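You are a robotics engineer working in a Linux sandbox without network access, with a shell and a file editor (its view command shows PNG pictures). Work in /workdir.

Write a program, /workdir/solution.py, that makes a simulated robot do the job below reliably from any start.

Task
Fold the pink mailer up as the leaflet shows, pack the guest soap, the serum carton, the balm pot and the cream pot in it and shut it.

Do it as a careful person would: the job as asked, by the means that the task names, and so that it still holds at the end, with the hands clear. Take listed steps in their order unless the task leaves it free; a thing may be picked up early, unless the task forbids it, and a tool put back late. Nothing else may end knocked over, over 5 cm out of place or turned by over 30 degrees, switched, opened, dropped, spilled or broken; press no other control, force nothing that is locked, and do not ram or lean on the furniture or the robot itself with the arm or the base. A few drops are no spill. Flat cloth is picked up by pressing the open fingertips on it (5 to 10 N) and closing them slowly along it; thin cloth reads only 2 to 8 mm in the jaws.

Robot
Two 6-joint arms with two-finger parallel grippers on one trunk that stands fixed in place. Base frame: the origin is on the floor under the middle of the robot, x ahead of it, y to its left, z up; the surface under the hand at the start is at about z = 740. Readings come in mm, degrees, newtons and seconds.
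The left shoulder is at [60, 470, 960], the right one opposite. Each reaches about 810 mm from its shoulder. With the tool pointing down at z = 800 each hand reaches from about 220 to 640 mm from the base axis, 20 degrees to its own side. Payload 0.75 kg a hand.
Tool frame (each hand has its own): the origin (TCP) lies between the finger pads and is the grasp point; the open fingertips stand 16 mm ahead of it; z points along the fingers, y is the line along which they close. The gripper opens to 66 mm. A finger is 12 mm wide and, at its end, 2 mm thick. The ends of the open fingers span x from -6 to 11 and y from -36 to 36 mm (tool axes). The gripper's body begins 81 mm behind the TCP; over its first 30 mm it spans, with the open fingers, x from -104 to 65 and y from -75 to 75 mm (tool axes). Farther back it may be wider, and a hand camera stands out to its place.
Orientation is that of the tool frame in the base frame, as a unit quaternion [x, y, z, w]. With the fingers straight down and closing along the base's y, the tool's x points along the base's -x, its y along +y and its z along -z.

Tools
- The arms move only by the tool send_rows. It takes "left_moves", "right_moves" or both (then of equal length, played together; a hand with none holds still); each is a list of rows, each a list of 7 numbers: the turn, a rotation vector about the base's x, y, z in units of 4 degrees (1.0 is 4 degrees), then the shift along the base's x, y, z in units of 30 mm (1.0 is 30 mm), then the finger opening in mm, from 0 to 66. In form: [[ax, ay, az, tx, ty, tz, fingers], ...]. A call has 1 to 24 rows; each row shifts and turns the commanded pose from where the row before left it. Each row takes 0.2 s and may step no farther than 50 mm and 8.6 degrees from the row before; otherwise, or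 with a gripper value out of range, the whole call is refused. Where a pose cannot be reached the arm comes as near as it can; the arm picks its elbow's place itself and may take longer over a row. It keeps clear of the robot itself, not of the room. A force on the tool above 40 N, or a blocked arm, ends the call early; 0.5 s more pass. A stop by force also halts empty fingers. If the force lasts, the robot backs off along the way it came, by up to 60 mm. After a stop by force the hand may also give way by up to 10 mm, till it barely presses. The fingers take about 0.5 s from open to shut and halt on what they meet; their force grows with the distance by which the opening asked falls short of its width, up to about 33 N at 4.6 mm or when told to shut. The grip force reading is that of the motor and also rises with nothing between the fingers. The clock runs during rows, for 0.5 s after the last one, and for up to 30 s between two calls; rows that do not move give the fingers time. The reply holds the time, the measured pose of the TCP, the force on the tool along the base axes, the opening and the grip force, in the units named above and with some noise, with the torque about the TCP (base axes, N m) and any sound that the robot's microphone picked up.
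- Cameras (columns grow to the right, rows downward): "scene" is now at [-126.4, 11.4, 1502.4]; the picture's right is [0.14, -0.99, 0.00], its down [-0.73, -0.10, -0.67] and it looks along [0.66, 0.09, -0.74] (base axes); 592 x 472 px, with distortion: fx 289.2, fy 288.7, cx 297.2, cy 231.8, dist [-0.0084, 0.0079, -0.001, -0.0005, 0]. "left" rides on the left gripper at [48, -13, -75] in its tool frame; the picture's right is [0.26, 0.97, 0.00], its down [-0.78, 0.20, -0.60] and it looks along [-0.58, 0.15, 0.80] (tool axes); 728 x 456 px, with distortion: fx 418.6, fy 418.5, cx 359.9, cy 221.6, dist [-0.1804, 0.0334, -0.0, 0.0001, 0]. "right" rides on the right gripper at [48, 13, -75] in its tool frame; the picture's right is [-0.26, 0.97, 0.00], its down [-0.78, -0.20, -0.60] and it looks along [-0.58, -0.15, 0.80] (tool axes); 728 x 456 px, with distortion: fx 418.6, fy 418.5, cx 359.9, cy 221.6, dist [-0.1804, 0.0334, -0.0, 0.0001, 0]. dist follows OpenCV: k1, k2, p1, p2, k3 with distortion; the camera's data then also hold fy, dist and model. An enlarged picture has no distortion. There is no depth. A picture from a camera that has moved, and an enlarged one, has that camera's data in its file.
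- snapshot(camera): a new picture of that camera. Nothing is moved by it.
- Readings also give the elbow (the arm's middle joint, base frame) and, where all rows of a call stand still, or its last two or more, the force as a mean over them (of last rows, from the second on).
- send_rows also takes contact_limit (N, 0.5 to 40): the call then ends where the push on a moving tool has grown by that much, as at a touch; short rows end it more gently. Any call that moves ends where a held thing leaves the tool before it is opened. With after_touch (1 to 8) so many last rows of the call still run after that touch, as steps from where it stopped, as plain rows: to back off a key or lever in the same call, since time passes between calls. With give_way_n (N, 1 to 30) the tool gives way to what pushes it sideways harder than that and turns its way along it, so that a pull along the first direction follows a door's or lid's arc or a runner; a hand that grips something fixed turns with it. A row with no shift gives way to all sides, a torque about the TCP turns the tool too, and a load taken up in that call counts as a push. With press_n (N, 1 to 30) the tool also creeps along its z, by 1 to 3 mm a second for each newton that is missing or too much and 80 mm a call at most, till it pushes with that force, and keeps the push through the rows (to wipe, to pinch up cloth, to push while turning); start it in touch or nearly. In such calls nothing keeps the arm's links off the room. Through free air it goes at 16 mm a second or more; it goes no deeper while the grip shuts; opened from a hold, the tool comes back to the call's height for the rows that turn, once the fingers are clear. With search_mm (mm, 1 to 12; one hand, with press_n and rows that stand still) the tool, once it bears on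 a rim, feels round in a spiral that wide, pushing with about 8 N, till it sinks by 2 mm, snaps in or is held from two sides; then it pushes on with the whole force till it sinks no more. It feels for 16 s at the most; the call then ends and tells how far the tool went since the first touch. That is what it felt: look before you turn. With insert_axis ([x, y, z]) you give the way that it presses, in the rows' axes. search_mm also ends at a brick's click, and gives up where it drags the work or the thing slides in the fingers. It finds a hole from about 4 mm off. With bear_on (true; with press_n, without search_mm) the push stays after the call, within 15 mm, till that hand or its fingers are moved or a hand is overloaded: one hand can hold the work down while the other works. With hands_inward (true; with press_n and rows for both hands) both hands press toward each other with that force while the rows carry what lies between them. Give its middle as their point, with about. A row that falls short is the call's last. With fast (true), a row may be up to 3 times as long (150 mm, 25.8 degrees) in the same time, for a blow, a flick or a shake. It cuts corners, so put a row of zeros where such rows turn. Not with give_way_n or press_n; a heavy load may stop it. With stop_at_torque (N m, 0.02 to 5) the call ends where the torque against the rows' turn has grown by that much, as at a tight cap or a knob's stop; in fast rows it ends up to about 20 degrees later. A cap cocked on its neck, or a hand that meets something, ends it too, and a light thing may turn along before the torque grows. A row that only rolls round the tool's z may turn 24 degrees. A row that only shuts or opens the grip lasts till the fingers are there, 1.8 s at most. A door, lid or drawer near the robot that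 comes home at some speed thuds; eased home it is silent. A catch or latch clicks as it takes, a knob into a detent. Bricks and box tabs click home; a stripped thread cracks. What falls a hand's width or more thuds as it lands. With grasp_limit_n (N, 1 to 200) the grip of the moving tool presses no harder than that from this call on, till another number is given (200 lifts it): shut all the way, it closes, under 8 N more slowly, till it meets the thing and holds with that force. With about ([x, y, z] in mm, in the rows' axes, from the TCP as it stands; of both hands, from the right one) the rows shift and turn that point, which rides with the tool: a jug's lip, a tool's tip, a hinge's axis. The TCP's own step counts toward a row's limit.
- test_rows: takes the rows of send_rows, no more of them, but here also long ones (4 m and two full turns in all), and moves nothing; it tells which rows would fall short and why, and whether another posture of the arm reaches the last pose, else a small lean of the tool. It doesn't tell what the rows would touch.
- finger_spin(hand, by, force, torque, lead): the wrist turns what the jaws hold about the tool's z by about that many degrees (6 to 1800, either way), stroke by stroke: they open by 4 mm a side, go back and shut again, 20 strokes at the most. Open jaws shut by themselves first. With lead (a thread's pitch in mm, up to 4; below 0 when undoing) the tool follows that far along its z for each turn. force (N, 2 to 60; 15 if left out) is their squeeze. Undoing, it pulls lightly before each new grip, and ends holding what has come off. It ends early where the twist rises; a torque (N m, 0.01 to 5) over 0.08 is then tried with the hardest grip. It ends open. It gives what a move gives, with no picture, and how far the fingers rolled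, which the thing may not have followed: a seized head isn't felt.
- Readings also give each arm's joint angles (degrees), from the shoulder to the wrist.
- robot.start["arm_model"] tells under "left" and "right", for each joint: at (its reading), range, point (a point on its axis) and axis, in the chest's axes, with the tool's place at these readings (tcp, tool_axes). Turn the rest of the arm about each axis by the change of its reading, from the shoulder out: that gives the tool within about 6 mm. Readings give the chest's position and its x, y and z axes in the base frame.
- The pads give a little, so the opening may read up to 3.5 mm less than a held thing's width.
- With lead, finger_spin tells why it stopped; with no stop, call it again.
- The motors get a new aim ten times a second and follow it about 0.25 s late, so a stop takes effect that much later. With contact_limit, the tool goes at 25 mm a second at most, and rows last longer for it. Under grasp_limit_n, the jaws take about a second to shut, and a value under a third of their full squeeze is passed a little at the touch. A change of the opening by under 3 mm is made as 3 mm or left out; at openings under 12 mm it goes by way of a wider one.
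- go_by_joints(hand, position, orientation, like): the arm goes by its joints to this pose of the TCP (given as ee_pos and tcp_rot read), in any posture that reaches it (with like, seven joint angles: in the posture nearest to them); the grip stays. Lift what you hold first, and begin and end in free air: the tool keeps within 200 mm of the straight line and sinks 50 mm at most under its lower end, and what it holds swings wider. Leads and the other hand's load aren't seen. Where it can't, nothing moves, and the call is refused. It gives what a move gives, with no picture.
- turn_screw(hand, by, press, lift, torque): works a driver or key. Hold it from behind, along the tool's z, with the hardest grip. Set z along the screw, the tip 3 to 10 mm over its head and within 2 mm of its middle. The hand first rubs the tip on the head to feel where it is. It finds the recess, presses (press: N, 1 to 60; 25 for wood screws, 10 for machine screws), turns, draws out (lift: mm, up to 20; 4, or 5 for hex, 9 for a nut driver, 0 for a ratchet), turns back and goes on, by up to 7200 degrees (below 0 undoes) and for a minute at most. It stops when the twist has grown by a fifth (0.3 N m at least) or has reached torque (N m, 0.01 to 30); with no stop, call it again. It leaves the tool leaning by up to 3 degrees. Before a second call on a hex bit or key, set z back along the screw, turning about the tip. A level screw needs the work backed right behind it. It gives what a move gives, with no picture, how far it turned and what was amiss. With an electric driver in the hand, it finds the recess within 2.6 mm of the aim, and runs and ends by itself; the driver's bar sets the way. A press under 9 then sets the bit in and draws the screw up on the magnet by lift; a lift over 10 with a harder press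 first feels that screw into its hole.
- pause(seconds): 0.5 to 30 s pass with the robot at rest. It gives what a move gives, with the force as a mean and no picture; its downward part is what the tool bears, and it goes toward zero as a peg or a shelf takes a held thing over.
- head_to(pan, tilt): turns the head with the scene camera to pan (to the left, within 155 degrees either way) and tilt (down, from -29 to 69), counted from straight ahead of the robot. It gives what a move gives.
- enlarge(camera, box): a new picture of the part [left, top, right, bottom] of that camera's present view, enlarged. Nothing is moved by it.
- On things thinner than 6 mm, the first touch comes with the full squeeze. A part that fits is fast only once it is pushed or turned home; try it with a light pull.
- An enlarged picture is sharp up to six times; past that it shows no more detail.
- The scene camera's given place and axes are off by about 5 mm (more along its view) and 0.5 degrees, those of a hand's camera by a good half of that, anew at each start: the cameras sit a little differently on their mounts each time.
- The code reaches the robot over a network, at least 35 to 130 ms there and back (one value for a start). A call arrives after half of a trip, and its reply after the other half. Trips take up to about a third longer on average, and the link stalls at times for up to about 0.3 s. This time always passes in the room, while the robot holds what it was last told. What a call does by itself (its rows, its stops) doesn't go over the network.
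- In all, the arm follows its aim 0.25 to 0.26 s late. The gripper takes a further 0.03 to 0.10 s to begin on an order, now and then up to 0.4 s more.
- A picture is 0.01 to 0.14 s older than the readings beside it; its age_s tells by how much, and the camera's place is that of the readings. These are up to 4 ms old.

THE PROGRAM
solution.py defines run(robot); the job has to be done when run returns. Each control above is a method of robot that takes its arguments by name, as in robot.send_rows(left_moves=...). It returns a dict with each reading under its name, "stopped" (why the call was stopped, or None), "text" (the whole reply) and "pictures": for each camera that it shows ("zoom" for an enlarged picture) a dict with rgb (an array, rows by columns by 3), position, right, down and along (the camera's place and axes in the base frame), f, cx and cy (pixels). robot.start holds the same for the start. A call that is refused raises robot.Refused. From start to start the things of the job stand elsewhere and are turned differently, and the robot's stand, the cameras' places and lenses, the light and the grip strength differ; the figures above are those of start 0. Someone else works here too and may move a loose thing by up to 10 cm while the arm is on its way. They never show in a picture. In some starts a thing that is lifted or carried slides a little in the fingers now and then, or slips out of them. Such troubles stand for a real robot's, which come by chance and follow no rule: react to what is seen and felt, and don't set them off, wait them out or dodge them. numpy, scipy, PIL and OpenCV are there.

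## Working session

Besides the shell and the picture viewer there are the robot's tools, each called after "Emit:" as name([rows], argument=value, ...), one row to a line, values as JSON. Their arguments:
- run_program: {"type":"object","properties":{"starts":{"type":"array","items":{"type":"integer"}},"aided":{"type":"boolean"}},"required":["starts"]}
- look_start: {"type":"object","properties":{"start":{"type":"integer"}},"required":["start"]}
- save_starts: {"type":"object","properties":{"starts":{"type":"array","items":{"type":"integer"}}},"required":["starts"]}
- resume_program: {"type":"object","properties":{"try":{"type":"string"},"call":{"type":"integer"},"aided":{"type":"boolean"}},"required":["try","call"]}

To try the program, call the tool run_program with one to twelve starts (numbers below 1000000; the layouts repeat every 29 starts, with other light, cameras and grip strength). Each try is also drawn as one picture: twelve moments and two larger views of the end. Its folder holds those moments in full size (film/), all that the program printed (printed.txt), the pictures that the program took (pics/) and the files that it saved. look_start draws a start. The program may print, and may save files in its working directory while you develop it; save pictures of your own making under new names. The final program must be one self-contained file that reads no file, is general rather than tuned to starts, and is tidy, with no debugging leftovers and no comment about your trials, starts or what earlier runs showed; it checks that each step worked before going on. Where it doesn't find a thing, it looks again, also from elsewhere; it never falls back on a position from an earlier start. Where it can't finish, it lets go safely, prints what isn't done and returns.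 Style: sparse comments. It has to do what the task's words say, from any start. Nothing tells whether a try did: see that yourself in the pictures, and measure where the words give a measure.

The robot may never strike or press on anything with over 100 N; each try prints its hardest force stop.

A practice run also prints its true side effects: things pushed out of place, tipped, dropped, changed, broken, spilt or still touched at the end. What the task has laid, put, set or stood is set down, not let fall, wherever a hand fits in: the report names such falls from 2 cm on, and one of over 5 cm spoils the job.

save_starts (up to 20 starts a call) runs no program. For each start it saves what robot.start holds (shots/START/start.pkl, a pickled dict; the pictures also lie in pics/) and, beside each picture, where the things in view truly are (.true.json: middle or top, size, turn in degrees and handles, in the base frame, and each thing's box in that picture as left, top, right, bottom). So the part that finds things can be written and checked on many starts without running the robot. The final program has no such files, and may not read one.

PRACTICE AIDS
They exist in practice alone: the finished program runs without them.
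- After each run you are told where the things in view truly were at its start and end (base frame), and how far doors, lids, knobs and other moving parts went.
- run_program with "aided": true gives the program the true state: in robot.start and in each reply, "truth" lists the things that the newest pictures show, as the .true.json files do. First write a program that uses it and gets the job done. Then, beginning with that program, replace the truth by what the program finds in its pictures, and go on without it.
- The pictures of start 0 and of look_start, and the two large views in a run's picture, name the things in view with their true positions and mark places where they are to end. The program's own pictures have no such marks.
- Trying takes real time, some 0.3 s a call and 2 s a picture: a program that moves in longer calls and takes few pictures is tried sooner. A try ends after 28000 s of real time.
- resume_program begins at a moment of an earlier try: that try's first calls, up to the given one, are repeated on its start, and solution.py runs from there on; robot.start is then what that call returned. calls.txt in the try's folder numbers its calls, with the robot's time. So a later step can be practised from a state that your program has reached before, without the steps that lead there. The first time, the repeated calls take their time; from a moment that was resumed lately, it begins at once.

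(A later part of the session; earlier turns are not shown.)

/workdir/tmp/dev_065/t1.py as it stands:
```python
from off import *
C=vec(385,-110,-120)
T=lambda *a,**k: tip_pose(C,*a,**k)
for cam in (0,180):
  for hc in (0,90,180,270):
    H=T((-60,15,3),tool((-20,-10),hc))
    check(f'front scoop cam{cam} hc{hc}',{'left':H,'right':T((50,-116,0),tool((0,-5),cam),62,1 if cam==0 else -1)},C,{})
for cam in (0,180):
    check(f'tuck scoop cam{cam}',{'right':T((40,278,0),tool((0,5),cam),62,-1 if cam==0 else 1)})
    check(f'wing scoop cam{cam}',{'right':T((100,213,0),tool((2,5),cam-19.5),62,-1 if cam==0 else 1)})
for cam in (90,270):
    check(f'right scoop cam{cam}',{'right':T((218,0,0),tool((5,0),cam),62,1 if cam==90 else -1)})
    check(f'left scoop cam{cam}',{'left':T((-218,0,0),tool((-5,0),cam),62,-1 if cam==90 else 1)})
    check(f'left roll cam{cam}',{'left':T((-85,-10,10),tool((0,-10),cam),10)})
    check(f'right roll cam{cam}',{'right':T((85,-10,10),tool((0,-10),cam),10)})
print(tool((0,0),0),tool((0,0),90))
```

```bash
cd /workdir/dev; sed -n 1,380p m_job.py
```

```text
# ---------------------------------------------------------------- the job

OTHER = {'left': 'right', 'right': 'left'}
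WORK = vec(385, -110, -120)
SQUARE = vec(360, -135, -90)
ACROSS = vec(400, 0, -105)
ROLL = {'left': vec(360, -100, -90), 'right': ACROSS}
PACK = vec(355, -18, -97)
HUB = vec(325, 250, TABLE + 90)
# name: its place in the box, and the hand's lean and turn there
SLOTS = {'guest soap': ((46, -6), (-9, -8), -3), 'serum carton': ((-54, -4), (9, -13), 5),
         'balm pot': ((-10, 26), (-5, -22), 17), 'cream pot': ((-7, -22), (-1, 0), 0)}
# what is worked on: the hand that holds the mailer down meanwhile, where, and its axes
GRIPS = {'tuck edge': ('left', -30, -5, tool((-12, -26), 243)), 'front': ('right', -4, 12, tool((30, 14), 200)),
         'back': ('left', -142, -15, tool((-36, -10), 190)), 'right ears': ('left', -30, -3, tool((-28, -13), 90)),
         'left': ('right', 43, 11, tool((5, -22), 100)), 'right': ('left', -34, 11, tool((-10, -23), 74)),
         'left wing': ('right', 20, -2, tool((5, -17), 88)), 'right wing': ('left', -34, 11, tool((-10, -23), 74)),
         'left, packed': ('right', 90, 3, tool((42, -7), -45), 61), 'right, packed': ('left', -89, -15, tool((-22, -14), 135), 61)}
CREASE = 280.0
FINGERS = np.array([(u * (5.5 + .325 * d), v * np.interp(d, (0, 16, 36, 51, 66), (2, 7.5, 17, 23, 26)), -d)
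                    for d in range(0, 67, 2) for u in (-1, 1) for v in (-1, 1)])


def natural(side, P):
    """Tool axes for a fingertip at P: upright, or leaning back as far as the reach needs."""
    back = unit((shoulder(side) - P)[:2])
    for lean in range(0, 41, 2):
        R = tool(lean * back, atand(back[1], back[0]))
        if np.linalg.norm(P - (HAND + 16.5) * R[:, 2] - shoulder(side)) < 565:
            return R


def steps(first, last, step):
    return np.linspace(first, last, int(abs(last - first) / step) + 2)[1:]


def kept(angle):
    """The bend that a crease keeps from a fold to this angle."""
    return .58 * (angle - 13)


def insist(complaint, done, attempt, tries=3):
    for _ in range(tries):
        if done():
            return
        attempt()
    if not done():
        raise Failed(complaint)


class Job:
    def __init__(self, body):
        self.body, self.site = body, WORK
        self.eye = self.fit = self.grip = self.way_back = None
        self.place, self.angles = vec(380, -100, -90), dict.fromkeys(FLAPS, 0.0)
        self.creased, self.fixed, self.stowed, self.tries = set(), set(), set(), Counter()

    def locate(self, *loose, wide=False):
        """Finds the mailer anew; the loose flaps may be well off the angles expected."""
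        doubt = {name: 0 if name in self.fixed else 10 if name in loose else 2 if angle else .7
                 for name, angle in self.angles.items()}
        held = any(arm.goal.force[2] < -10 for arm in self.body.arms.values())
        for turn, span in ((0, 25), (36, 130), (180, 330))[2 * wide:]:
            fit = Fit(self.eye.view(corners(self.place, self.angles), span), self.place, self.angles)
            if turn:
                fit.search(turn, span)
            if wide:
                self.place = fit.x[6:9]
                return self.locate(*loose)
            if fit.follow(doubt, 0 if held else .7):
                break
        else:
            raise Stopped('the mailer is not to be seen')
        self.fit, self.place = fit, fit.x[6:9].copy()
        self.angles = {name: angle if abs(angle) > 2.5 or name in loose or self.angles[name] else 0.0
                       for name, angle in zip(FLAPS, fit.x[10:])}

    def expect(self, angles, *loose):
        self.angles.update(angles)
        self.locate(*angles, *loose)

    def away_from(self, target, within):
        off = target - self.place
        return np.hypot(off[0], off[1]) > within or abs(off[2]) > within / 3

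    def confirm(self):
        before = self.place
        self.locate()
        if self.away_from(before, 15):
            raise Stopped('the mailer has moved')

    def tip(self, p, R, gap=0.0, finger=0, force=(0, 0, 0)):
        return tip_pose(self.place, p, R, gap, finger, force)

    def goal(self, side):
        return self.body.arms[side].goal

    def travel(self, poses, height=110):
        """Takes the hands up, across and to straight above the poses."""
        def raised(p):
            return p.but(max(0, TABLE + height - p.p[2]) * UP, force=0 * UP)
        low = {s: raised(self.goal(s)) for s in poses if self.goal(s).p[2] < TABLE + height - 5}
        if low:
            self.body.go(low)
        self.body.swing({s: raised(p) for s, p in poses.items()})

    def bear(self, poses, force):
        """Brings shut fingertips down on the card and presses with them; tells how much higher they found it."""
        if self.angles['back'] > 40:
            for side, pose in poses.items():
                self.body.go({side: self.outside(side, self.goal(side))})
                self.body.swing({side: self.station(side)})
            self.body.swing({s: self.overhead(p) for s, p in poses.items()})
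        else:
            self.travel(poses)
        self.body.go({s: p.but((0, 0, 8)) for s, p in poses.items()}, rest=1)
        self.body.settle(*poses, within=2)
        self.body.go({s: [p, p.but(force=-14 * UP)] for s, p in poses.items()}, step=3, rest=1)
        found = {s: self.body.arms[s].miss()[2] * UP for s in poses}
        self.body.go({s: [p.but(found[s], force=-f * UP) for f in (14, force)] for s, p in poses.items()}, rest=1)
        return found

    def grip_poses(self, grips, place):
        M, origin = frame(place)
        poses = {}
        for side, (x, y, *axes) in grips.items():
            P = origin + M @ vec(x, y, axes[1] if len(axes) > 1 else CARD)
            R = M @ axes[0] if axes else natural(side, P)
            if R is None or P[0] < 262 and not axes:
                return None
            poses[side] = Pose(P - 16.5 * R[:, 2], R)
        return poses

    def slide(self, grips, target, force=20):
        self.let_go()
        count = int(max(np.linalg.norm((target - self.place)[:2]) / 10, abs(target - self.place)[2] / 3, 3))
        stages = [self.grip_poses(grips, p) for p in np.linspace(self.place, target, count + 1)]
        if not all(stages):
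            raise Failed('the mailer lies out of reach')
        found = self.bear(stages[0], force)
        paths = {}
        for s in grips:
            track = [step[s].but(found[s]) for step in stages]
            paths[s] = [b.but(force=.4 * force * unit(b.p - a.p) - force * UP) for a, b in zip(track, track[1:])]
            paths[s] += [paths[s][-1], track[-1].but(force=-force * UP)]
        self.body.go(paths)
        self.place = target.copy()
        self.withdraw(*grips)
        self.locate()

    def bring(self, target, within):
        """Slides the mailer to where the hands can work on it, in the way that suits how far it is folded."""
        self.site, flat = target, {'left': (-130, -15), 'right': (125, 20)}

        def attempt():
            if self.angles['left wing'] > 60:
                return self.slide({s: GRIPS[OTHER[s] + ', packed'][1:] for s in SIDE}, target)
            if self.angles['right front ear'] > 70 and self.angles['front'] > 78:
                return self.shift('left' if self.place[1] > -60 else 'right', target)
            if self.angles['back'] > 40:
                return self.slide({'left': (-128, -5, tool((-10, -16), 135)), 'right': (125, -5, tool((-8, -8), 62))}, target)
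            shift = (target - self.place - (0, 10, 0)) * (1, 1, 0)
            part = next((t for t in np.linspace(0, 1, 6) if self.grip_poses(flat, self.place + t * shift)), 1)
            if part > 0:
                return self.slide({'right': (45, 25)}, self.place + min(1, part + .2) * shift)
            return self.slide(flat, target)

        insist('the mailer does not slide into place', lambda: not self.away_from(target, within), attempt, 5)

    def on(self, panel, x, y, off=0.0, **angles):
        """A point of a panel, off its middle plane toward the inside, and the panel's axes."""
        R, t = fold({**self.angles, **{k.replace('_', ' '): v for k, v in angles.items()}})[panel]
        return R @ vec(x, y, CARD / 2 + off) + t, R

    def hold(self, work):
        """Has the mailer held down as this work needs it."""
        side, *grip = GRIPS[work]
        self.bring(self.site, 20)
        if self.grip != (side, work):
            self.let_go()
            self.grip = side, work
            self.bear(self.grip_poses({side: grip}, self.place), 21)
            self.confirm()

    def clamp(self, side):
        """Holds the box by its front wall."""
        if self.grip != (side, 'wall'):
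            self.let_go()
            k, body = SIDE[side], self.body
            pose = self.tip((-k * 43, -56.5, 42), tool((-k * 33, 0), 90 + k * 90), 30)
            self.enter(side, pose.but(-55 * pose.R[:, 2]))
            body.settle(side)
            body.go({side: pose}, step=12, rest=1)
            self.grip = side, 'wall'
            body.play({side: [pose.but(gap=0)] * 5})
            if not 1 < body.arms[side].gap < 5:
                raise Stopped('the front wall is not in the fingers')
            body.go({side: pose.but(gap=0, force=-11 * UP)}, rest=1)
            self.confirm()

    def shift(self, side, target):
        """Slides the box by its front wall."""
        self.clamp(side)
        held, (M, origin) = self.goal(side), frame(self.place)
        moved = frame(target)[0] @ M.T
        there = Pose(frame(target)[1] + moved @ (held.p - origin), moved @ held.R, 0, held.force)
        self.body.go({side: [held.but(force=-3 * UP), there.but(force=-3 * UP), there]}, step=10, turn=3, rest=1)
        self.place = target.copy()
        self.locate()

    def let_go(self):
        if self.grip:
            (side, work), self.grip = self.grip, None
            if work == 'wall':
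                free = self.goal(side).but(force=0 * UP)
                self.body.go({side: [free] + [free.but(gap=30)] * 3 + [free.but(-45 * free.R[:, 2], 30)]})
            self.withdraw(side)

    def station(self, side):
        return self.tip((-SIDE[side] * 205, -45, 115), tool((-SIDE[side] * 6, -10), 90 + SIDE[side] * 25))

    def overhead(self, pose):
        """The pose lifted to above the front wall, well clear of the lid."""
        _, y, z = self.local(pose.p)
        return pose.but(rz(self.place[2]) @ vec(0, min(-45 - y, 0), max(122 - z, 36)), force=0 * UP)

    def withdraw(self, *sides):
        """Takes hands up from the mailer and along the front wall to their own sides."""
        free = {s: self.goal(s).but(force=0 * UP) for s in sides}
        self.body.go({s: [p, p.but(frame(self.place)[0] @ vec(0, -10, 35)), self.overhead(p)] for s, p in free.items()})
        self.body.swing({s: self.station(s) for s in sides})

    def brace(self, side, force):
        """The holding hand's pose, pushing back against a force of the other hand."""
        held = self.goal(side)
        return held.but(force=held.force[2] * UP - .6 * force * vec(1, 1, 0))

    def lifter(self, panel, along, camera, lean=(0, 0), skew=0.0):
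        """A maker of poses for the open finger that works from outside on a wall, by angle and distance from its crease."""
        out = vec(*PANELS[panel][2], 0)
        axis = np.abs(np.cross(UP, out))
        hinge = vec(*PANELS[panel][1], CARD / 2) + along * axis

        def at(angle, r, tilt, push=0, lift=0, down=0, deep=0, gap=62, finger=1):
            R = rv(tilt * np.cross(UP, out)) @ tool(lean, camera)
            way, inward = cosd(angle) * out + sind(angle) * UP, cosd(angle) * UP - sind(angle) * out
            return self.tip(hinge + r * way - CARD / 2 * inward + deep * R[:, 2], R, gap,
                            finger * np.sign(R[:, 1] @ out), lift * inward - push * unit(way + skew * axis) - down * UP)
        return at

    def flick(self, side, at, r, push, lift, angles):
        """Sets a fingertip against a flat edge and lifts it by friction, far enough for the crease to keep a bend."""
        body, other = self.body, OTHER[side]
        self.travel({side: at(0, r + 4, 4)})
        body.go({side: at(0, r + 4, 4, deep=-7)}, rest=1)
        body.settle(side)
        body.go({side: [at(0, r + 4, 4), at(0, r + 4, 4, down=2), at(0, r - 1, 4, 2, down=3)]}, step=3)
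        last = at(0, r - 1, 4, push, down=3)
        body.go({side: last, other: self.brace(other, last.force)}, rest=1)
        off = body.arms[side].miss() * vec(1, 1, 0)
        self.watch('hooked')
        body.play({side: [at(a, r - 1, 4 + a / 4, push * min(1, 32 / a), min(a / 15, 1) * lift).but(off) for a in angles]})
        top = angles[-1]
        body.go({side: [at(top, r + 3, 4 + top / 4), at(top, r + 12, 4 + top / 4, deep=-40)],
                 other: self.brace(other, 0 * UP)})

    def sweep(self, side, arc, firm=0):
        """Follows an arc while the other hand holds against it; pushes on with up to firm newtons till its end is reached."""
        body, other = self.body, OTHER[side]
        body.play({side: arc + arc[-1:], other: [self.brace(other, p.force) for p in arc]})
        for _ in range(3):
            last = self.goal(side)
            spare = firm - np.linalg.norm(last.force)
            if spare < 1 or -body.arms[side].miss() @ unit(last.force) < 1:
                break
            more = min(-body.arms[side].miss() @ unit(last.force), 6, spare)
            body.go({side: last.but(force=last.force + more * unit(last.force))}, rest=1)

    def scoop(self, side, at, edge, start, top, tilt, deep, gap, step):
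        """Gets the finger under a raised edge; gives the poses that take the panel on to top degrees."""
        below = min(deep, (edge * sind(start) - 1) / cosd(tilt(start)))
        before = at(start, edge + 10, tilt(start), deep=below - 3, gap=gap)
        self.travel({side: before})
        self.body.go({side: before}, rest=1)
        self.body.settle(side, within=2)

        def pose(a, load):
            lift = np.clip(load, 0, 1) * CREASE / (edge - deep / 2)
            if a + tilt(a) < 90:
                return at(a, edge, tilt(a), lift=lift, deep=min(deep, below + edge * sind(a - start) / 2), gap=gap)
            return at(a, edge - deep, tilt(a), lift=lift, gap=gap)

        self.body.go({side: pose(start, 0)}, step=6)
        return [pose(a, (a - start) / 12) for a in steps(start, top, step)]

    def fold_front(self, top):
        at = self.lifter('front', -36, 0)
        self.sweep('left', self.scoop('left', at, 57.8, min(45, self.angles['front']), top, lambda a: 25, 18, 32, 8), 24)
        rest = kept(top) - 8
        self.sweep('left', [at(a, 40, 25, lift=min(7, (a - rest) / 6), gap=32) for a in steps(top, rest, 12)])
        self.withdraw('left')

    def fold_back(self, top):
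        """Takes the wall over by the tuck, then slides down the lid and presses on the wall itself."""
        start = min(45, self.angles['back'] + .7 * self.angles['lid'])
        self.sweep('right', self.scoop('right', self.lifter('back', -10, 0, (24, 0)), 219, start, 130,
                                       lambda a: np.interp(a, (0, 40, 100, 130), (16, 30, 35, 55)), 24, 50, 6))
        self.watch('130')
        slide = []
        for r in steps(195, 48, 14):
            at = self.lifter('back', np.interp(r, (48, 195), (-45, -10)), 0, (np.interp(r, (48, 195), (8, 24)), 0))
            slide.append(at(130, r, np.interp(r, (48, 160), (22, 55)), lift=CREASE / r,
                            gap=np.interp(r, (110, 170), (0, 50))))
        self.sweep('right', slide)
        self.watch('slid')
        self.sweep('right', [at(a, 48, 22, lift=np.interp(a, (138, 160), (6, 14)), gap=0) for a in steps(130, top, 5)], 26)
        self.watch('top')
        self.sweep('right', [at(a, 48, np.interp(a, (80, 130), (38, 22)), lift=np.interp(a, (85, 140), (0, 6)),
                                gap=np.interp(a, (100, 150), (50, 0)), finger=-1)
                             for a in steps(top, 80, 8)])
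        self.body.go({'right': [self.goal('right').but(frame(self.place)[0] @ vec(*v)) for v in ((45, 30, 15), (290, 30, 45))]})

    def against(self, panel, x, y, R, force, gap=0.0, finger=0, **angles):
        """The pose of a finger (0: both, shut), with its tip over x, y of a panel, that pushes on its outside."""
        P, A = self.on(panel, x, y, -CARD / 2, **angles)
        outline = np.array(PANELS[panel][3], np.float32)
        hull = FINGERS.copy()
        hull[hull[:, 1] * finger < 0, 1] = 0
        ahead = max(w for u, v, w in hull @ R.T @ A if cv2.pointPolygonTest(outline, (x + u, y + v), False) >= 0)
        return self.tip(P - ahead * A[:, 2], R, gap, finger, force * A[:, 2])

    def fold_ear(self, side, wall, top):
        name, k, start = '%s %s ear' % (side, wall), SIDE[side], self.angles['%s %s ear' % (side, wall)]
        outward = frame(self.place)[0] @ vec(-k, 0, 0)

        def pose(a, load):
            t, load = np.clip((a - 20) / 140, 0, 1), np.clip(load, 0, 1)
            if wall == 'front':
                r, y, R = 33, -96, tool((-k * 10, 10 * t - 4), 90 + k * (20 + 25 * t))
            else:
                r, y, R = 46 - 3 * t, 92, tool((-k * 53, -13 - 4 * k - 8 * t), 90 + k * (26 + 10 * t))
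            give = {wall: self.angles[wall] + 5 * load * cosd(a)}
            return self.against(name, -k * (90 + r), y, R, load * 90 / r, **give, **{name: a})

        self.enter(side, pose(start - 18, 0), (15, -5, 50) if wall == 'front' else (45, 20, 25))
        self.sweep(side, [pose(a, (a - start) / 15) for a in steps(start - 18, top, 11)], 12)
        self.watch('top')
        self.sweep(side, [pose(a, (a - 85) / 50) for a in steps(top, 72, 14)])
        self.body.go({side: self.goal(side).but(50 * outward + 30 * UP)})

    def stand(self, wall, angle):
        """Pushes a wall that its ears have laid back up again, with the right hand."""
        if wall == 'front':
            panel, x, y, R, top, force = wall, 68, -98, tool((10, 6), 305), angle + 6, 2
        else:
            panel, x, y, R, top, force = 'right wing', 112, 172, tool((14, 24), 290), angle + 8, 1
        arc = [self.against(panel, x, y, R, force * np.clip((a - 60) / 30, 0, 1), **{wall: a})
               for a in steps(self.angles[wall] - 16, top, 7)]
        self.enter('right', arc[0], (10, -5, 55) if wall == 'front' else (50, 0, 20))
        self.sweep('right', arc)
        self.watch('top')
        self.sweep('right', [p.but(force=0 * UP) for p in arc[-2:0:-1]])
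        self.body.go({'right': self.goal('right').but(frame(self.place)[0] @ vec(70, 0, 10))})

    def lay_back(self, angle):
        """Leans the back wall outward by the left wing: from an upright wall an ear would scrape on the side."""
        before, after = (self.tip(self.on('left wing', -112, 172, 5, back=a)[0], tool((-53, -17), 116))
                         for a in (self.angles['back'] + 10, angle - 4))
        self.enter('left', before, (50, -5, 0))
        self.body.go({'left': [after, after, before, self.outside('left', before)]}, step=15)

    def outside(self, side, pose):
        """The pose shifted to beyond the hand's own end of the mailer, where it can turn clear of the lid."""
        M, origin = frame(self.place)
        x, y, z = (pose.p - origin) @ M
        return Pose(origin + M @ vec(-SIDE[side] * max(235 if y > -30 else 200, abs(x)), np.clip(y, -50, 90), max(z, 90)), pose.R, pose.gap)

    def enter(self, side, pose, way=(50, 0, 20)):
```

```bash
cd /workdir/dev; sed -n 381,720p m_job.py
```

```text
        """Comes in from outside, at last along this way (outward, backward, upward from the pose)."""
        self.body.go({side: self.outside(side, self.goal(side))})
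        self.body.swing({side: self.outside(side, pose)})
        self.body.go({side: [pose.but(frame(self.place)[0] @ (way * vec(-SIDE[side], 1, 1))), pose]}, rest=1)

    def raise_side(self, side):
        name = side + ' outer'

        def at(a, *args, **more):
            return self.lifter(name, 0, 90, (0, np.interp(a, (45, 100), (-1, -10))))(a, *args, **more)
        tip = self.on(side + ' inner', -SIDE[side] * 214.4, 0)[0]
        start = atand(tip[2] - CARD / 2, abs(tip[0]) - 93.3)
        self.sweep(side, self.scoop(side, at, 117, start, 108, lambda a: 20, 18, 50, 7))
        self.watch('pass1')
        self.sweep(side, [at(a, 104, 20, lift=np.clip((a - 55) / 25, 0, 2), gap=50) for a in steps(108, 45, 10)])
        self.body.go({side: self.goal(side).but(70 * UP)})

    def roll_side(self, side):
        """The inner finger takes the inner wall over and down, the outer one backs the outer wall."""
        k = SIDE[side]

        def pose(p, tilt, gap, force, lean=-12):
            R = tool((-k * tilt, lean), 90 + k * (lean + 12))
            return self.tip((-k * p[0], 0, p[1]), R, gap, np.sign(k * R[0, 1]), (-k * force[0], 0, force[1]))

        def rising(a, load):
            p = vec(96, np.interp(a, (45, 75), (-27, -48.5))) + 120 * vec(cosd(a), sind(a))
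            force = np.clip(load, 0, 1) * np.interp(a, (70, 94), (1.6, 3.5)) * vec(-sind(a), cosd(a))
            return pose(p, 22, 32, force, np.interp(a, (55, 94), (-2, -12)))

        def rolling(a):  # close to the top at first, or only the inner crease would bend
            top, r = min(a - 28, 90), np.interp(a, (40, 124, 140), (9.5, 14, 35))
            p = vec(93, 59.5) + 6.8 * vec(-sind(top), cosd(top)) + r * vec(-sind(a), cosd(a)) + 2 * vec(cosd(a), sind(a))
            tilt = np.interp(a, (80, 140), (22, 0))
            gap = min(62, (95.5 + np.interp(a, (100, 135), (20, 0)) - p[0]) / cosd(tilt))
            return pose(p, tilt, gap, (np.interp(a, (50, 95, 124, 140), (-5, -1, 0, -2)),
                                       np.interp(a, (40, 80, 124, 140), (-3, -8, -8, -6))))

        def cradling(a, load, back=0):
            R = ry(-k * 40) @ tool((0, -35 - 3 * k), 90)
            p = vec(-k * (95.5 + 50 * cosd(a)), 8, 2 + 50 * sind(a)) + back * ry(-k * 40) @ UP
            return self.tip(p, R, 66, -np.sign(k * R[0, 1]), np.clip(load, 0, 1) * 3.5 * vec(k * sind(a), 0, cosd(a)))

        start = self.angles[side + ' outer']
        if self.angles[side + ' top'] + self.angles[side + ' inner'] < 60:
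            self.travel({side: rising(start - 8, 0)})
            self.body.go({side: rising(start - 8, 0)}, rest=1)
            self.sweep(side, [rising(a, (a - start - 6) / 12) for a in steps(start - 8, 94, 7)]
                       + [rolling(a) for a in steps(40, 150, 6)])
        else:  # it has been rolled before
            self.travel({side: cradling(start - 10, 0, 68)}, 150)
            self.body.go({side: [cradling(start - 10, 0, 68), cradling(start - 10, 0)]}, step=15, rest=1)
            self.watch('under')
            self.sweep(side, [cradling(a, (a - start) / 20) for a in steps(start - 10, 90, 6)])
            self.watch('stood')
            self.body.go({side: [rolling(140), rolling(150)]}, step=8, turn=4, rest=1)
        self.angles.update({side + ' top': kept(90), side + ' inner': kept(115)})
        self.watch('rolled')

    def lock_side(self, side):
        """Pinches the wall shut at its foot, so that the tabs ride over the base, and rocks them into their slots."""
        k, body = SIDE[side], self.body

        def astride(depth, rock, gap, width, down=0):
            way, across = vec(-k * sind(rock), 0, -cosd(rock)), vec(k * cosd(rock), 0, -sind(rock))
            return self.tip(vec(-k * 95.2, 0, 59.5) + depth * way + width / 2 * across, tool((k * rock, -12), 90), gap,
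                            force=-down * UP)

        body.go({side: [astride(51, 0, 31, 31, 3), astride(51, 0, 31, 10, 2)], OTHER[side]: self.brace(OTHER[side], 0 * UP)},
                step=4, rest=1)
        body.play({side: [astride(51, 0, 0, 10, 2)] * 6})
        self.watch('shut')
        body.go({side: [astride(50, a, 0, (9 + 50 * sind(a)) / cosd(a), 8) for a in (4, 8, 12)]}, turn=2, rest=1)
        self.watch('rocked')
        body.play({side: [astride(50, 12, 34, 20)] * 3})
        self.watch('open')
        body.go({side: [astride(45, 0, 34, 10), astride(-25, 0, 34, 10)]})
        self.watch('up')
        body.go({side: astride(-25, 0, 0, 10)}, rest=1)
        top = self.tip((-k * 85, 0, 61), tool((-k * 16, -14), 90 + k * 45))
        body.go({side: top.but(12 * UP)}, rest=1)
        body.settle(side, within=1.5)
        body.go({side: [top, top.but(force=frame(self.place)[0] @ vec(k * 2, 0, -24))]}, step=4, rest=2)
        self.watch('pressed')
        self.withdraw(side)

    def fold_wing(self, side):
        """The front finger takes the wing round; pinched flat on the lid, it then stays square to it."""
        name, k, body = side + ' wing', SIDE[side], self.body
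        M = frame(self.place)[0]
        R = tool((-k * 45, 0), 90 + k * 90)
        front, lid = -np.sign(R[1, 1]), self.on('lid', 0, 168)[0][1]

        def pose(a, load):
            r, load = np.interp(a, (90, 130), (41, 36)), np.clip(load, 0, 1)
            gap = np.clip(r * sind(a) + np.interp(a, (0, 90, 110, 150), (14, 26, 26, 5)), 0, 64)
            give = {'lid': self.angles['lid'] + 11 * load * max(0, cosd(a))}
            return self.against(name, -k * (82.3 + r), 168, R, load * 4.5, gap, front, **give, **{name: a})

        start = self.angles[name]
        first = pose(start - 20, 0)
        self.enter(side, first)
        self.sweep(side, [pose(a, (a - start) / 15) for a in steps(start - 20, 150, 10)])
        self.watch('round')
        flat = self.tip((-k * 48, lid - 1.5, 112), R, self.goal(side).gap)
        body.go({side: flat}, step=4)
        body.play({side: [flat.but(gap=0)] * 8})
        self.watch('flat')
        self.sweep(side, [pose(a, (a - 100) / 50) for a in steps(160, 70, 12)])
        body.go({side: self.goal(side).but(M @ vec(-k * 70, 0, 20))})

    def back_up(self):
        """Sets the right hand's fingertips behind the back wall, so that the box cannot slide away."""
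        M = frame(self.place)[0]
        stop = self.against('back', 15, 94, tool((50, 35), 114), 0)
        self.body.swing({'right': self.station('right').but(M @ vec(40, 0, 40))})
        self.body.swing({'right': stop.but(M @ vec(170, 12, 40))})
        self.body.go({'right': [stop.but(M @ vec(40, 12, 5)), stop.but(M @ vec(0, 8, 0))]}, rest=1)
        self.body.settle('right', within=1.5)
        self.body.go({'right': stop}, step=3)

    def crease_tuck(self, top):
        """Takes the tuck by its corner and turns it forward."""
        body = self.body

        def pose(a, gap, back=0):
            P, A = self.on('tuck', -50, 250, tuck=a)
            way = sind(18) * A[:, 0] - cosd(18) * A[:, 1]
            return self.tip(P - back * way, aim(way, -A[:, 2]), gap)

        start = self.angles['tuck']
        self.travel({'left': pose(start, 44, 45)}, 230)
        body.go({'left': pose(start, 44)}, rest=1)
        body.play({'left': [pose(start, 0)] * 6})
        self.watch('held')
        load = frame(self.place)[0] @ vec(0, 2.5, -3)
        self.sweep('left', [pose(a, 0).but(force=min(1, (a - start) / 13) * load) for a in steps(start, top, 4)])
        self.watch('turned')
        self.sweep('left', [pose(a, 0) for a in steps(top, kept(top), 6)])
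        body.play({'left': [pose(kept(top), 30)] * 2})
        body.go({'left': pose(kept(top), 30, 45)})

    def close_lid(self):
        """One finger steers the tuck in behind the front wall, the other brings the lid down."""
        body, M = self.body, frame(self.place)[0]

        def axes(tilt):
            return rx(tilt) @ tool((np.interp(tilt, (-12, 40), (-32, -10)), 0), 180)

        def steering(tuck, tilt, load):
            R = axes(tilt)
            p = self.against('tuck', 0, 260, R, 0, 50, -np.sign(R[:, 1] @ rx(tilt)[:, 1]), tuck=tuck)
            return p.but(force=-6 * np.clip(load, 0, 1) * UP)

        def corner(lid, tilt, load, gap=None):
            R, across = axes(tilt), rx(tilt)[:, 1]
            (T, A), (P, B) = self.on('tuck', 0, 258, -CARD / 2, lid=lid, tuck=116), self.on('lid', 0, 200, -CARD / 2, lid=lid)
            gap = gap or (P - T) @ B[:, 2] / (across @ B[:, 2])
            return self.tip(T, R, gap, -np.sign(R[:, 1] @ across), 4.5 * (A[:, 2] + np.clip(load, 0, 1) * B[:, 2]))

        def pressing(lid, y, tilt, gap, force):
            R = axes(tilt)
            P, A = self.on('lid', 0, y, -CARD / 2, lid=lid)
            return self.tip(P, R, gap, np.sign(R[1, 1]), force * A[:, 2])

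        lid, tuck = self.angles['lid'], self.angles['tuck']
        first = steering(tuck - 20, 55, 0)
        self.travel({'left': first.but(M @ vec(0, -30, 25))}, 240)
        body.go({'left': first}, rest=1)
        self.sweep('left', [steering(a, 55, (a - tuck) / 12) for a in steps(tuck - 20, 114, 7)]
                   + [corner(lid, t, 0, 50) for t in steps(55, -12, 5)])
        self.watch('steered')
        self.angles.update(lid=kept(90), tuck=kept(128))
        self.sweep('left', [corner(a, np.interp(a, (0, 22, 70), (-12, -6, 35)), (a - lid) / 12) for a in steps(lid, 45, 4)])
        self.watch('half')
        self.sweep('left', [corner(a, np.interp(a, (0, 22, 70), (-12, -6, 35)), 1) for a in steps(45, 69, 4)])
        self.watch('in')
        body.go({'left': [pressing(70, 189, 35, 40, 4), pressing(72, 192, 18, 62, 5)], 'right': self.brace('right', 0 * UP)}, turn=4)
        self.watch('over')
        body.go({'left': [pressing(80, 192, 14, 62, 8), pressing(90, 192, 10, 62, 10), pressing(90, 192, 10, 62, 16)]}, step=4, rest=2)
        self.watch('down')
        free = self.goal('left').but(force=0 * UP)
        body.go({'left': [free, free.but(60 * UP)]})

    def open_lid(self):
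        """Pushes a lid that has sprung up half way back by the tuck's edge."""
        R = tool((-25, -10), 180)
        arc = [self.tip(self.on('tuck', 0, 276, lid=a)[0] + 22 * R[:, 2] - (0, 9, 0), R, force=(0, 2 * (a < self.angles['lid']), 0))
               for a in steps(self.angles['lid'] + 6, -3, 5)]
        ahead = frame(self.place)[0] @ vec(0, -15, 0)
        self.enter('left', arc[0].but(ahead), (60, 0, 30))
        self.body.go({'left': arc + [arc[-1].but(2 * ahead + 40 * UP, force=0 * UP)]})

    def hand_view(self, side):
        arm, view = self.body.arms[side], View(self.body.look(side))
        view.t, view.R = hand_camera(side, arm.q, (view.t, view.R), arm.offset, arm.base, arm.mount)
        return view

    def local(self, P):
        M, origin = frame(self.place)
        return (P - origin) @ M

    def clearance(self, points, inside):
        """How far points of a hand that works inside or outside the open box keep from it."""
        x, y, z = self.local(points).T
        if inside:
            return np.min([np.maximum(z - 61, np.minimum(86 - np.abs(x), 55 + y)), 55 - y,
                           np.max([77 - np.abs(x), 8 - y, z - 162], 0)])
        return np.max([np.abs(x) - 96, np.abs(y) - 58, z - np.where(y < 0, 61, 220)], 0).min()

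    def way_in(self, pose):
        """To beside the box, over its left end before the wing, and to above the pose."""
        M, origin = frame(self.place)
        way = [HUB, origin + M @ vec(-190, -30, 97), origin + M @ vec(-55, -24, 97), pose.p - 62 * pose.R[:, 2]]
        return [Pose(p, pose.R, pose.gap) for p in way]

    def way_to(self, pose):
        """From where the hand can turn freely to above a pose outside the box."""
        nearer = pose.p[:2] + 100 * unit((shoulder('left') - pose.p)[:2])
        return [Pose([*np.clip(nearer, (325, 240), (380, 450)), TABLE + 80], pose.R, pose.gap), pose.but(45 * UP)]

    def grasp(self, name, places):
        """The way to a thing that leaves arm and fingers the most room, ending in the grasp, and that room."""
        width, place, (M, origin) = ITEMS[name][1], places[name], frame(self.place)
        P, inside = vec(place[0], place[1], place[3] + 12), place[3] == FLOOR
        stowed = {n: np.r_[(origin + M[:, :2] @ SLOTS[n][0])[:2], self.place[2] + 90] for n in self.stowed}
        others = np.vstack([footprint(n, p, 4) for n, p in {**places, **stowed}.items() if n != name] + [(0, 0)]) - P[:2]
        options = []
        for skew, cant, nod in product((-9, 0, 9, 171, 180, 189) if oblong(name) else range(0, 360, 15),
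                                       (0, -12, 12, -24, 24)[:3 + 2 * inside], (0, -14, 14)[:1 + 2 * inside]):
            turn = place[2] + 90 + skew
            across, along = np.abs(others @ rz(turn)[:2, :2]).T
            free = across[along < 14].min(initial=99) - width / 2 - 7.5
            R = rz(turn) @ tool((cant, SLOTS[name][1][1] + nod), 90)
            pose = Pose(P - 10 * R[:, 2], R, min(66, width + np.clip(free, 7, 10 if inside else 26)))
            way = (self.way_in if inside else self.way_to)(pose) + [pose]
            Q = [ik('left', p.p, R) for p in way]
            if any(q is None for q in Q) or np.ptp(Q, axis=0).max() > 110:
                continue
            B = pose.p + np.vstack([HAND_POINTS[2:], FINGERS + np.sign(FINGERS) * (0, pose.gap / 2, 0) + 16.5 * UP]) @ R.T
            plate = np.maximum(B[:, 0] - 170, B[:, 2] - 850).min()
            column = np.linalg.norm((B - shoulder('left'))[:, :2], axis=1).min() - 95
            joints = min(min(slack(q - self.body.arms['left'].offset), q[4] - 8) for q in Q)
            room = min(5 * joints, plate, column, 3 * free, 3 * self.clearance(B, inside), 30)
            options.append((way, room - .1 * (B[:, 0].max() - P[0]) * (P[0] > 330)
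                            - .4 * abs(wrap(skew, 180)) * oblong(name) - .6 * abs(cant) - .4 * abs(nod)))
        return max(options, key=lambda option: option[1], default=(None, -999))

    def take(self, name, places):
        """Picks a thing up. If a look from just above shows it elsewhere, notes that in places instead."""
        body, arm, place, way = self.body, self.body.arms['left'], places[name], self.grasp(name, places)[0]
        if way is None:
            raise Failed('the %s is out of reach' % name)
        grasp = way.pop()
        body.swing({'left': way[0]})
        body.go({'left': way[1:]}, rest=1)
        body.settle('left')
        view = self.hand_view('left')
        seen = find_item(view, name, place[3], place)
        self.noted(view, name, place, seen)
        if seen is None and self.tries[name] > 2:
            seen = place
        if seen is None:
            places.clear()
        else:
            places[name], shift, turn = seen, (seen - place)[:3] * (1, 1, 0), wrap(seen[2] - place[2], 180) * oblong(name)
            self.way_back = way + [Pose(grasp.p + shift, rz(turn) @ grasp.R, grasp.gap)]
            if max(np.linalg.norm(shift), abs(turn)) < 12 and not self.seize(name, self.way_back[-1]):
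                places.clear()
        way = [p.but(gap=arm.goal.gap) for p in way]
        body.go({'left': way.pop()}, step=12)
        body.go({'left': way[::-1]})
        return body.laden

    def seize(self, name, grasp):
        body, arm = self.body, self.body.arms['left']
        body.go({'left': grasp.but(24 * UP)}, rest=1)
        body.settle('left')
        body.go({'left': grasp}, step=8, rest=1)
        body.play({'left': [grasp.but(gap=0)]}, grasp_limit_n=8)
        note('   gap', arm.gap, arm.miss())
        body.laden = 14 < arm.gap < ITEMS[name][1] + 4
        if not body.laden:
            body.play({'left': [grasp] * 3}, grasp_limit_n=200)
        return body.laden

    def put(self, name):
        body, arm = self.body, self.body.arms['left']
        slot, lean, turn = SLOTS[name]
        R = rz(turn) @ tool(lean, 90)
        P = vec(*slot, CARD + 12) + 6.5 * R[:, 2]
        hub, beside = self.way_in(self.tip(P, R))[:2]
        body.swing({'left': hub})
        body.go({'left': beside})
        self.locate()
        slip(self, name)
        down = self.tip(P, R)
        body.go({'left': self.way_in(down)[2:] + [down.but(-32 * down.R[:, 2])]}, rest=1)
        body.settle('left')
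        body.go({'left': down.but(-10 * down.R[:, 2])}, step=6)
        if arm.gap < 14:
            raise Stopped('the %s has slipped out' % name)
        body.laden = False
        body.go({'left': down.but(force=-2 * UP)}, step=5, rest=1)
        self.watch('down')
        if arm.miss()[2] > 4.5:  # it has met a neighbour
            above, down = down.but(20 * UP), self.tip(P + 6 * unit((*slot, 0) - vec(-8, 3, 0)), R)
            body.go({'left': [above, down.but(20 * UP), down.but(force=-2 * UP)]}, step=5, rest=1)
            self.watch('again')
        down = down.but(gap=arm.gap + 6)
        body.play({'left': [down] * 2}, grasp_limit_n=200)
        self.stowed.add(name)
        body.go({'left': self.way_in(down)[::-1]}, step=18)

    def push_aside(self):
        """Pushes the box away from a thing that has fallen beside its left end."""
        before, after = (self.tip((x, -8, 50), tool((-40, 0), 180), 60) for x in (-112, -52))
        self.body.swing({'left': Pose(HUB, before.R, 60)})
        self.body.go({'left': before}, rest=1)
        self.body.go({'left': after}, step=7, rest=1)
        self.watch('pushed')
        self.body.go({'left': [before, Pose(HUB, before.R, 60)]})
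        self.place = self.place + 44 * unit(after.p - before.p)
        self.locate()
```

```bash
cd /workdir/dev; cat n_plan.py; cat sm.sh l.sh sub.py t1.py vt.py
```

```text
    def clear(self, side):
        """Draws a hand out along its fingers and away to its own side; what it carries is put back."""
        body, arm = self.body, self.body.arms[side]
        carrying = side == 'left' and body.laden and arm.gap > 14
        body.laden &= side != 'left'
        free = arm.goal.but(gap=0 if carrying else min(66, arm.gap + 25), force=0 * UP)
        out = free.but(-45 * free.R[:, 2])
        x, y, z = self.local(out.p)
        if z < 260:
            body.go({side: [free] * 3 + [out]}, step=12)
            body.go({side: self.overhead(out) if abs(x) < 110 and y < 50 else out.but(max(0, 122 - z) * UP)})
            body.go({side: self.outside(side, arm.goal)})
        if carrying:
            *way, home = self.way_back
            body.swing({side: way[0].but(gap=0)})
            body.go({side: [p.but(gap=0) for p in way + [home] * 2] + [home] * 5 + way[::-1]}, step=10)
        body.swing({side: PARK[side]})
        body.play({side: [PARK[side]]}, grasp_limit_n=200)

    def release(self):
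        """Takes both hands away, the holding one last."""
        holder, self.grip = self.grip and self.grip[0], None
        for side in sorted(SIDE, key=lambda s: s == holder):
            for _ in range(2):
                with suppress(Stopped):
                    self.clear(side)
                    break
            with suppress(Stopped):
                self.body.home(side, PARK[side])

    def carry_out(self, stage):
        for attempt in range(4, -1, -1):
            try:
                if attempt < 4 and self.fit:
                    self.locate(*FLAPS)
                return stage()
            except Stopped as e:
                note('STOPPED', e)
                if not attempt:
                    raise
                self.release()

    def prepare(self):
        """Brings the blank to where the hand cameras see it well, and calibrates arms and head on it."""
        for side in SIDE:
            self.body.home(side, PARK[side])
        self.eye = Eye(self.body)
        self.locate(wide=True)
        for _ in range(3):
            self.bring(WORK, 25)
            self.body.swing(PARK)
            self.locate()
            before, place = self.place, calibrate(self.body, self.place)
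            self.locate()
            if place is not None and np.abs(self.place - before).max() < 3 and self.eye.align(place):
                self.place = place
                return ck(self, 'cal')
        raise Failed('the arms cannot be calibrated')

    def raise_walls(self):
        def flick_back():
            self.hold('tuck edge')
            self.flick('right', self.lifter('back', 97, 0, skew=.35), 157.5, 7, 1.8, (1, 3, 6, 10, 14, 19, 24, 29))
            self.expect({'back': 3}, 'lid')

        def flick_front():
            self.hold('front')
            self.flick('left', self.lifter('front', -22, 0), 57.8, 12, 4.8, (2, 4, 8, 12, 17, 23, 30))
            self.expect({'front': 8})

        def fold_front():
            self.hold('front')
            self.fold_front(163)
            self.creased.add('front')
            self.expect({'front': 87, 'left front ear': -34, 'right front ear': -34})

        def fold_back():
            self.hold('back')
            self.fold_back(157)
            self.creased.add('back')
            self.expect({'back': 85, 'lid': 1, 'left back ear': -22, 'right back ear': -22})

        if not self.creased:
            self.bring(WORK, 7)
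        insist('the back wall does not lift', lambda: self.on('tuck', 0, 275)[0][2] > 8, flick_back, 5)
        insist('the front wall does not lift', lambda: self.angles['front'] > 5, flick_front, 5)
        for wall, attempt in (('front', fold_front), ('back', fold_back)):
            insist('the %s wall does not stand' % wall, lambda: wall in self.creased and self.angles[wall] > 60, attempt, 2)
            ck(self, wall)

    def stand_wall(self, wall, angle):
        for more in (0, 3):
            if self.angles[wall] < angle - 3:
                self.hold('right ears')
                self.stand(wall, angle + more)
                self.expect({wall: angle})
        if self.angles[wall] < angle - 10:
            raise Failed('the %s wall does not stand' % wall)

    def turn_ear_in(self, side, wall):
        ear = '%s %s ear' % (side, wall)

        def attempt():
            if self.angles[wall] < 71:
                self.stand_wall(wall, 78)
            if wall == 'back' and self.angles[wall] > 85:
                self.hold('left')
                self.lay_back(82)
                self.expect({wall: 80})
            self.hold('left' if side == 'left' else 'right ears')
            self.fold_ear(side, wall, 163)
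            self.expect({ear: 85, wall: 68})

        insist('the %s does not stay in' % ear, lambda: self.angles[ear] > 70, attempt)

    def turn_ears_in(self):
        self.bring(SQUARE, 15)
        for side, wall in product(SIDE, ('back', 'front')):
            self.turn_ear_in(side, wall)
        for wall in ('front', 'back'):
            self.stand_wall(wall, 89)
        ck(self, 'ears')

    def build_side(self, side):
        outer, top, inner = parts = [side + ' ' + part for part in ('outer', 'top', 'inner')]
        ears, stood = [side + ' front ear', side + ' back ear'], []

        def flick():
            self.hold(side)
            self.flick(side, self.lifter(inner, 0, 90), 56.2, 12, 3, (2, 4, 8, 12, 17, 23, 30, 38, 45, 52))
            self.expect({inner: 11}, outer)

        def raise_outer():
            insist('the %s side does not lift' % side, lambda: self.on(inner, -SIDE[side] * 214.4, 0)[0][2] > 8, flick, 8)
            self.hold(side)
            self.raise_side(side)
            self.expect({outer: 44}, inner, *ears)
            ck(self, side + '_raised')

        def lock():
            self.site = ROLL[side]
            self.angles.update(dict.fromkeys(ears, 90.0))
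            self.fixed.update(ears)
            self.shift(OTHER[side], self.site)
            clicks = self.body.clicks
            self.roll_side(side)
            self.lock_side(side)
            self.expect({outer: 44}, top, inner, 'front', 'back')  # unless the tabs hold it upright
            stood.append(self.angles[outer] > 82)
            if stood[-1] and (self.body.clicks >= clicks + 2 or sum(stood) > 1):
                self.angles.update(dict.fromkeys(parts, 90.0))
                self.fixed.update(parts)

        insist('the %s side does not stand' % side, lambda: self.angles[outer] > 30, raise_outer, 2)
        insist('the tabs of the %s side do not lock' % side, lambda: outer in self.fixed, lock, 4)
        ck(self, side)

    def build_sides(self):
        self.build_side('left')
        self.bring(ACROSS, 20)
        self.build_side('right')
        self.angles.update(front=90.0, back=89.0)
        self.fixed.update(('front', 'back'))

    def turn_wing_in(self, side, work):
        def attempt():
            self.hold(side + work)
            self.fold_wing(side)
            self.expect({side + ' wing': 95}, 'lid')

        insist('the %s wing does not stay in' % side, lambda: self.angles[side + ' wing'] > 86, attempt)

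    def turn_wings_in(self):
        self.bring(PACK, 15)
        for side in ('right', 'left'):
            self.turn_wing_in(side, ' wing')
        self.let_go()
        ck(self, 'wings')

    def views(self):
        yield self.eye.view(ZONES[0], 0)
        yield self.fit.view
        yield self.eye.view(ZONES[1], 0)
        for side, y in (*product(['left'], (540, 440, 340, 240, 150, 70)), ('right', -340), ('right', -230)):
            pose = Pose((370, y, 1015), tool((0, 0), 90 * SIDE[side]), 66)
            parked = Pose(PARK[side].p, pose.R, 66)
            self.body.swing({side: parked})
            self.body.go({side: pose}, rest=1)
            view = self.hand_view(side)
            self.body.go({side: parked})
            yield view

    def survey(self, names):
        """Where these things stand; what the head does not see is sought with the hands."""
        places = dict.fromkeys(names)
        for view in self.views():
            places = {name: spot(view, name, self.place) if place is None else place for name, place in places.items()}
            if all(place is not None for place in places.values()):
                break
        return {name: place for name, place in places.items() if place is not None}

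    def unpacked(self):
        """What is still to be packed. A thing that has fallen in is taken up again, if the fingers can get it."""
        self.body.swing(PARK)
        self.locate('lid', 'left wing', 'right wing')
        items(self)
        self.stowed = {name for name in self.stowed if in_box(self.fit.view, name, self.place, SLOTS[name][0])}
        self.stowed |= {name for name in ITEMS if self.tries[name] > 3 and in_box(self.fit.view, name, self.place)}
        return [name for name in ITEMS if name not in self.stowed]

    def pack(self):
        while todo := self.unpacked():
            hopeful = [name for name in todo if self.tries[name] < 6]
            if not hopeful:
                raise Failed('not in the box: ' + ', '.join(todo))
            places = self.survey(hopeful)
            self.surveyed(places)
            self.tries.update(2 * [name for name in hopeful if name not in places])
            while places and all(self.tries[name] < 6 for name in places):
                room = {name: min(self.grasp(name, places)[1], 3) for name in places}
                name = max(places, key=lambda n: (places[n][3] != BOARD, room[n]))
                x = self.local(np.r_[places[name][:2], TABLE])[0]
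                self.tries[name] += 1
                if room[name] < 0 and -175 < x < -92 and not self.away_from(PACK, 25):
                    self.push_aside()
                elif self.take(name, places):
                    self.put(name)
                    del places[name]
        ck(self, 'packed')

    def looks_shut(self):
        """Whether the things are hidden and the front wall's edge shows before the tuck."""
        self.body.swing(PARK)
        angles = dict.fromkeys(FLAPS, 90.0)
        fit = Fit(self.eye.view(corners(self.place, angles), 50), self.place, angles)
        fit.search(6, 40)
        found = fit.follow(dict.fromkeys(FLAPS, 0), 0)
        shown, lacking = np.array(fit.tally(fit.x))[:, NAMES.index('front')]
        note('shut?', found, shown, lacking, fit.x[6:9], true_angles(LAST['r']).get('lid')); keep(overlay(fit), 'shut')
        if not found or shown < 2 * lacking or any(in_box(fit.view, name, fit.x[6:9]) for name in ITEMS):
            return False
        self.place, self.angles = fit.x[6:9], angles
        return True

    def press_lid(self):
        """Presses the lid home; tells whether it lies level with the walls."""
        proud = self.bear({'left': self.tip((0, -36, 61), tool((-12, -10), 135))}, 18)['left'][2]
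        note('proud', proud, hands(self))
        self.withdraw('left')
        return proud < 5

    def tuck_lid_in(self):
        def open_lid():
            self.site = self.place
            self.hold('left, packed')
            self.open_lid()
            self.expect({'lid': 2}, 'tuck', 'left wing', 'right wing')

        def crease_tuck():
            self.crease_tuck(85)
            self.expect({'tuck': 42}, 'lid')

        self.locate('lid', 'tuck', 'left wing', 'right wing')
        if self.angles['lid'] > 70:
            raise Failed('the lid is stuck')
        insist('the lid does not open again', lambda: self.angles['lid'] < 12, open_lid)
        for side in ('right', 'left'):
            self.turn_wing_in(side, ', packed')
        self.bring(PACK, 25)
        self.let_go()
        self.back_up()
        self.confirm()
        insist('the tuck does not stay bent', lambda: self.angles['tuck'] > 30, crease_tuck)
        ck(self, 'tuck')
        self.close_lid()
        self.body.go({'right': self.goal('right').but(frame(self.place)[0] @ vec(170, 20, 40))})

    def shut(self):
        for _ in range(5):
            if not self.looks_shut():
                self.tuck_lid_in()
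            elif self.press_lid() and self.looks_shut():
                return ck(self, 'shut')
        raise Failed('the lid does not stay shut')


def run(robot):
    job = Job(Body(robot))
    stages = [(job.prepare, 'finding the mailer'), (job.raise_walls, 'raising the front and back walls'),
              (job.turn_ears_in, 'turning the ears in'), (job.build_sides, 'rolling and locking the side walls'),
              (job.turn_wings_in, 'turning the wings in'), (job.pack, 'packing'), (job.shut, 'shutting the lid')]
    for i, (stage, _) in enumerate(stages):
        try:
            job.carry_out(stage)
        except Failed as trouble:
            note('FAILED', trouble)
            job.release()
            print('Gave up: %s. Not done: %s.' % (trouble, ', '.join(what for _, what in stages[i:])))
            return
cd /workdir/runs; for d in $1_*; do echo "${d#*start} S$(grep -cE 'STOPPED' $d/out.txt) a$(grep -c again $d/out.txt) $(grep -E '^ +(guest|serum|balm|cream)' $d/out.txt | tail -1 | sed -E 's/, /,/g; s/  */ /g; s/y-?[0-9]+t/t/g; s/(guest|serum|balm |cream)//g' | cut -c1-100) $(grep -cE '== shut' $d/out.txt) cl$(grep -c 'close_lid down' $d/out.txt) fl$(grep -c hooked $d/out.txt) $(grep 'proud' $d/out.txt | awk '{printf "p%.1f ",$2}') $(grep 'shut?' $d/out.txt | tail -1 | awk '{print $NF}') $(grep pressed $d/out.txt | sed -E 's/.*m(\[[^]]*\])F(\[[^]]*\])g0.*/\1\2/; s/  */ /g' | tr '\n' ' ') $(cat $d/printed.txt)"; done
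#!/bin/bash
# l.sh RUN "starts" [from-pattern] [to-pattern]
for s in $2; do echo "-- $s"; sed -n "/${3:-.}/,/${4:-^zzz}/p" /workdir/runs/$1_start$s/out.txt | sed "s/  */ /g; s/\[ /[/g; s/\. / /g; s/ *\]/]/g; ${S:-}" | cut -c1-${W:-190}; done
def sub(f,*pairs):
    s=open('/workdir/dev/'+f).read()
    for a,b in zip(pairs[::2],pairs[1::2]):
        assert s.count(a)>=1,(f,a)
        s=s.replace(a,b)
    open('/workdir/dev/'+f,'w').write(s)
def between(f,a,b,new):
    s=open('/workdir/dev/'+f).read(); i=s.index(a); j=s.index(b,i) if b else len(s)
    open('/workdir/dev/'+f,'w').write(s[:i]+new+s[j:])
import glob,pickle,re,sys
for d in sorted(sum((glob.glob(f'/workdir/runs/{r}_*') for r in sys.argv[1:]),[])):
    L=open(d+'/out.txt').read().split('\n'); out=[]
    for side,tag in(('left','L'),('right','R')):
        o=[]
        for l in L:
            m=re.match(r'(\d+) expect',l)
            if m and tag+'inner=' in l and tag+'outer=' in l:
                T=pickle.load(open(f'{d}/v/{int(m[1]):03d}.pkl','rb'))['truth']
                o.append('/'.join(f"{T[side+' '+p]:.0f}" if side+' '+p in T else '?' for p in('top','inner')))
        out.append(' '.join(o))
    print(d[-9:],' | '.join(out))
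import glob,json,pickle,time,sys,os
G={}; exec(''.join(open(f'/workdir/dev/{f}').read() for f in('a_geo.py','b_motion.py','c_model.py','d_vis.py','e_cal.py','f_items.py','m_job.py')),G); globals().update(G)
np.set_printoptions(precision=1,suppress=True,linewidth=190)
def load(f): return View({**json.load(open(f[:-4]+'.json')),'rgb':cv2.imread(f)[:,:,::-1]})
def draw(F,tag='',z=1):
    im=cv2.resize(F.view.rgb[:,:,::-1],None,fx=z,fy=z,interpolation=cv2.INTER_CUBIC).copy(); _,_,uv,n,off,sh,la=F.probe(F.x,2)
    for p,s,l in zip(uv,sh,la): cv2.circle(im,tuple(int(v) for v in (p+.5)*z*8-4),10,(0,255,0) if s else (0,0,255) if l else (0,255,255),-1,cv2.LINE_AA,3)
    cv2.putText(im,tag,(3,16),0,.6,(0,0,255),2); return im
def sheet(ims,cols=3,f=1):
    h,w=ims[0].shape[:2]; ims=[cv2.resize(i,(int(w*f),int(h*f)),interpolation=cv2.INTER_AREA) for i in ims]
    while len(ims)%cols: ims.append(ims[0]*0)
    cv2.imwrite('/workdir/tmp/m.png',np.vstack([np.hstack(ims[i:i+cols]) for i in range(0,len(ims),cols)]))
FLAT={n:0. for n in PANELS}
```

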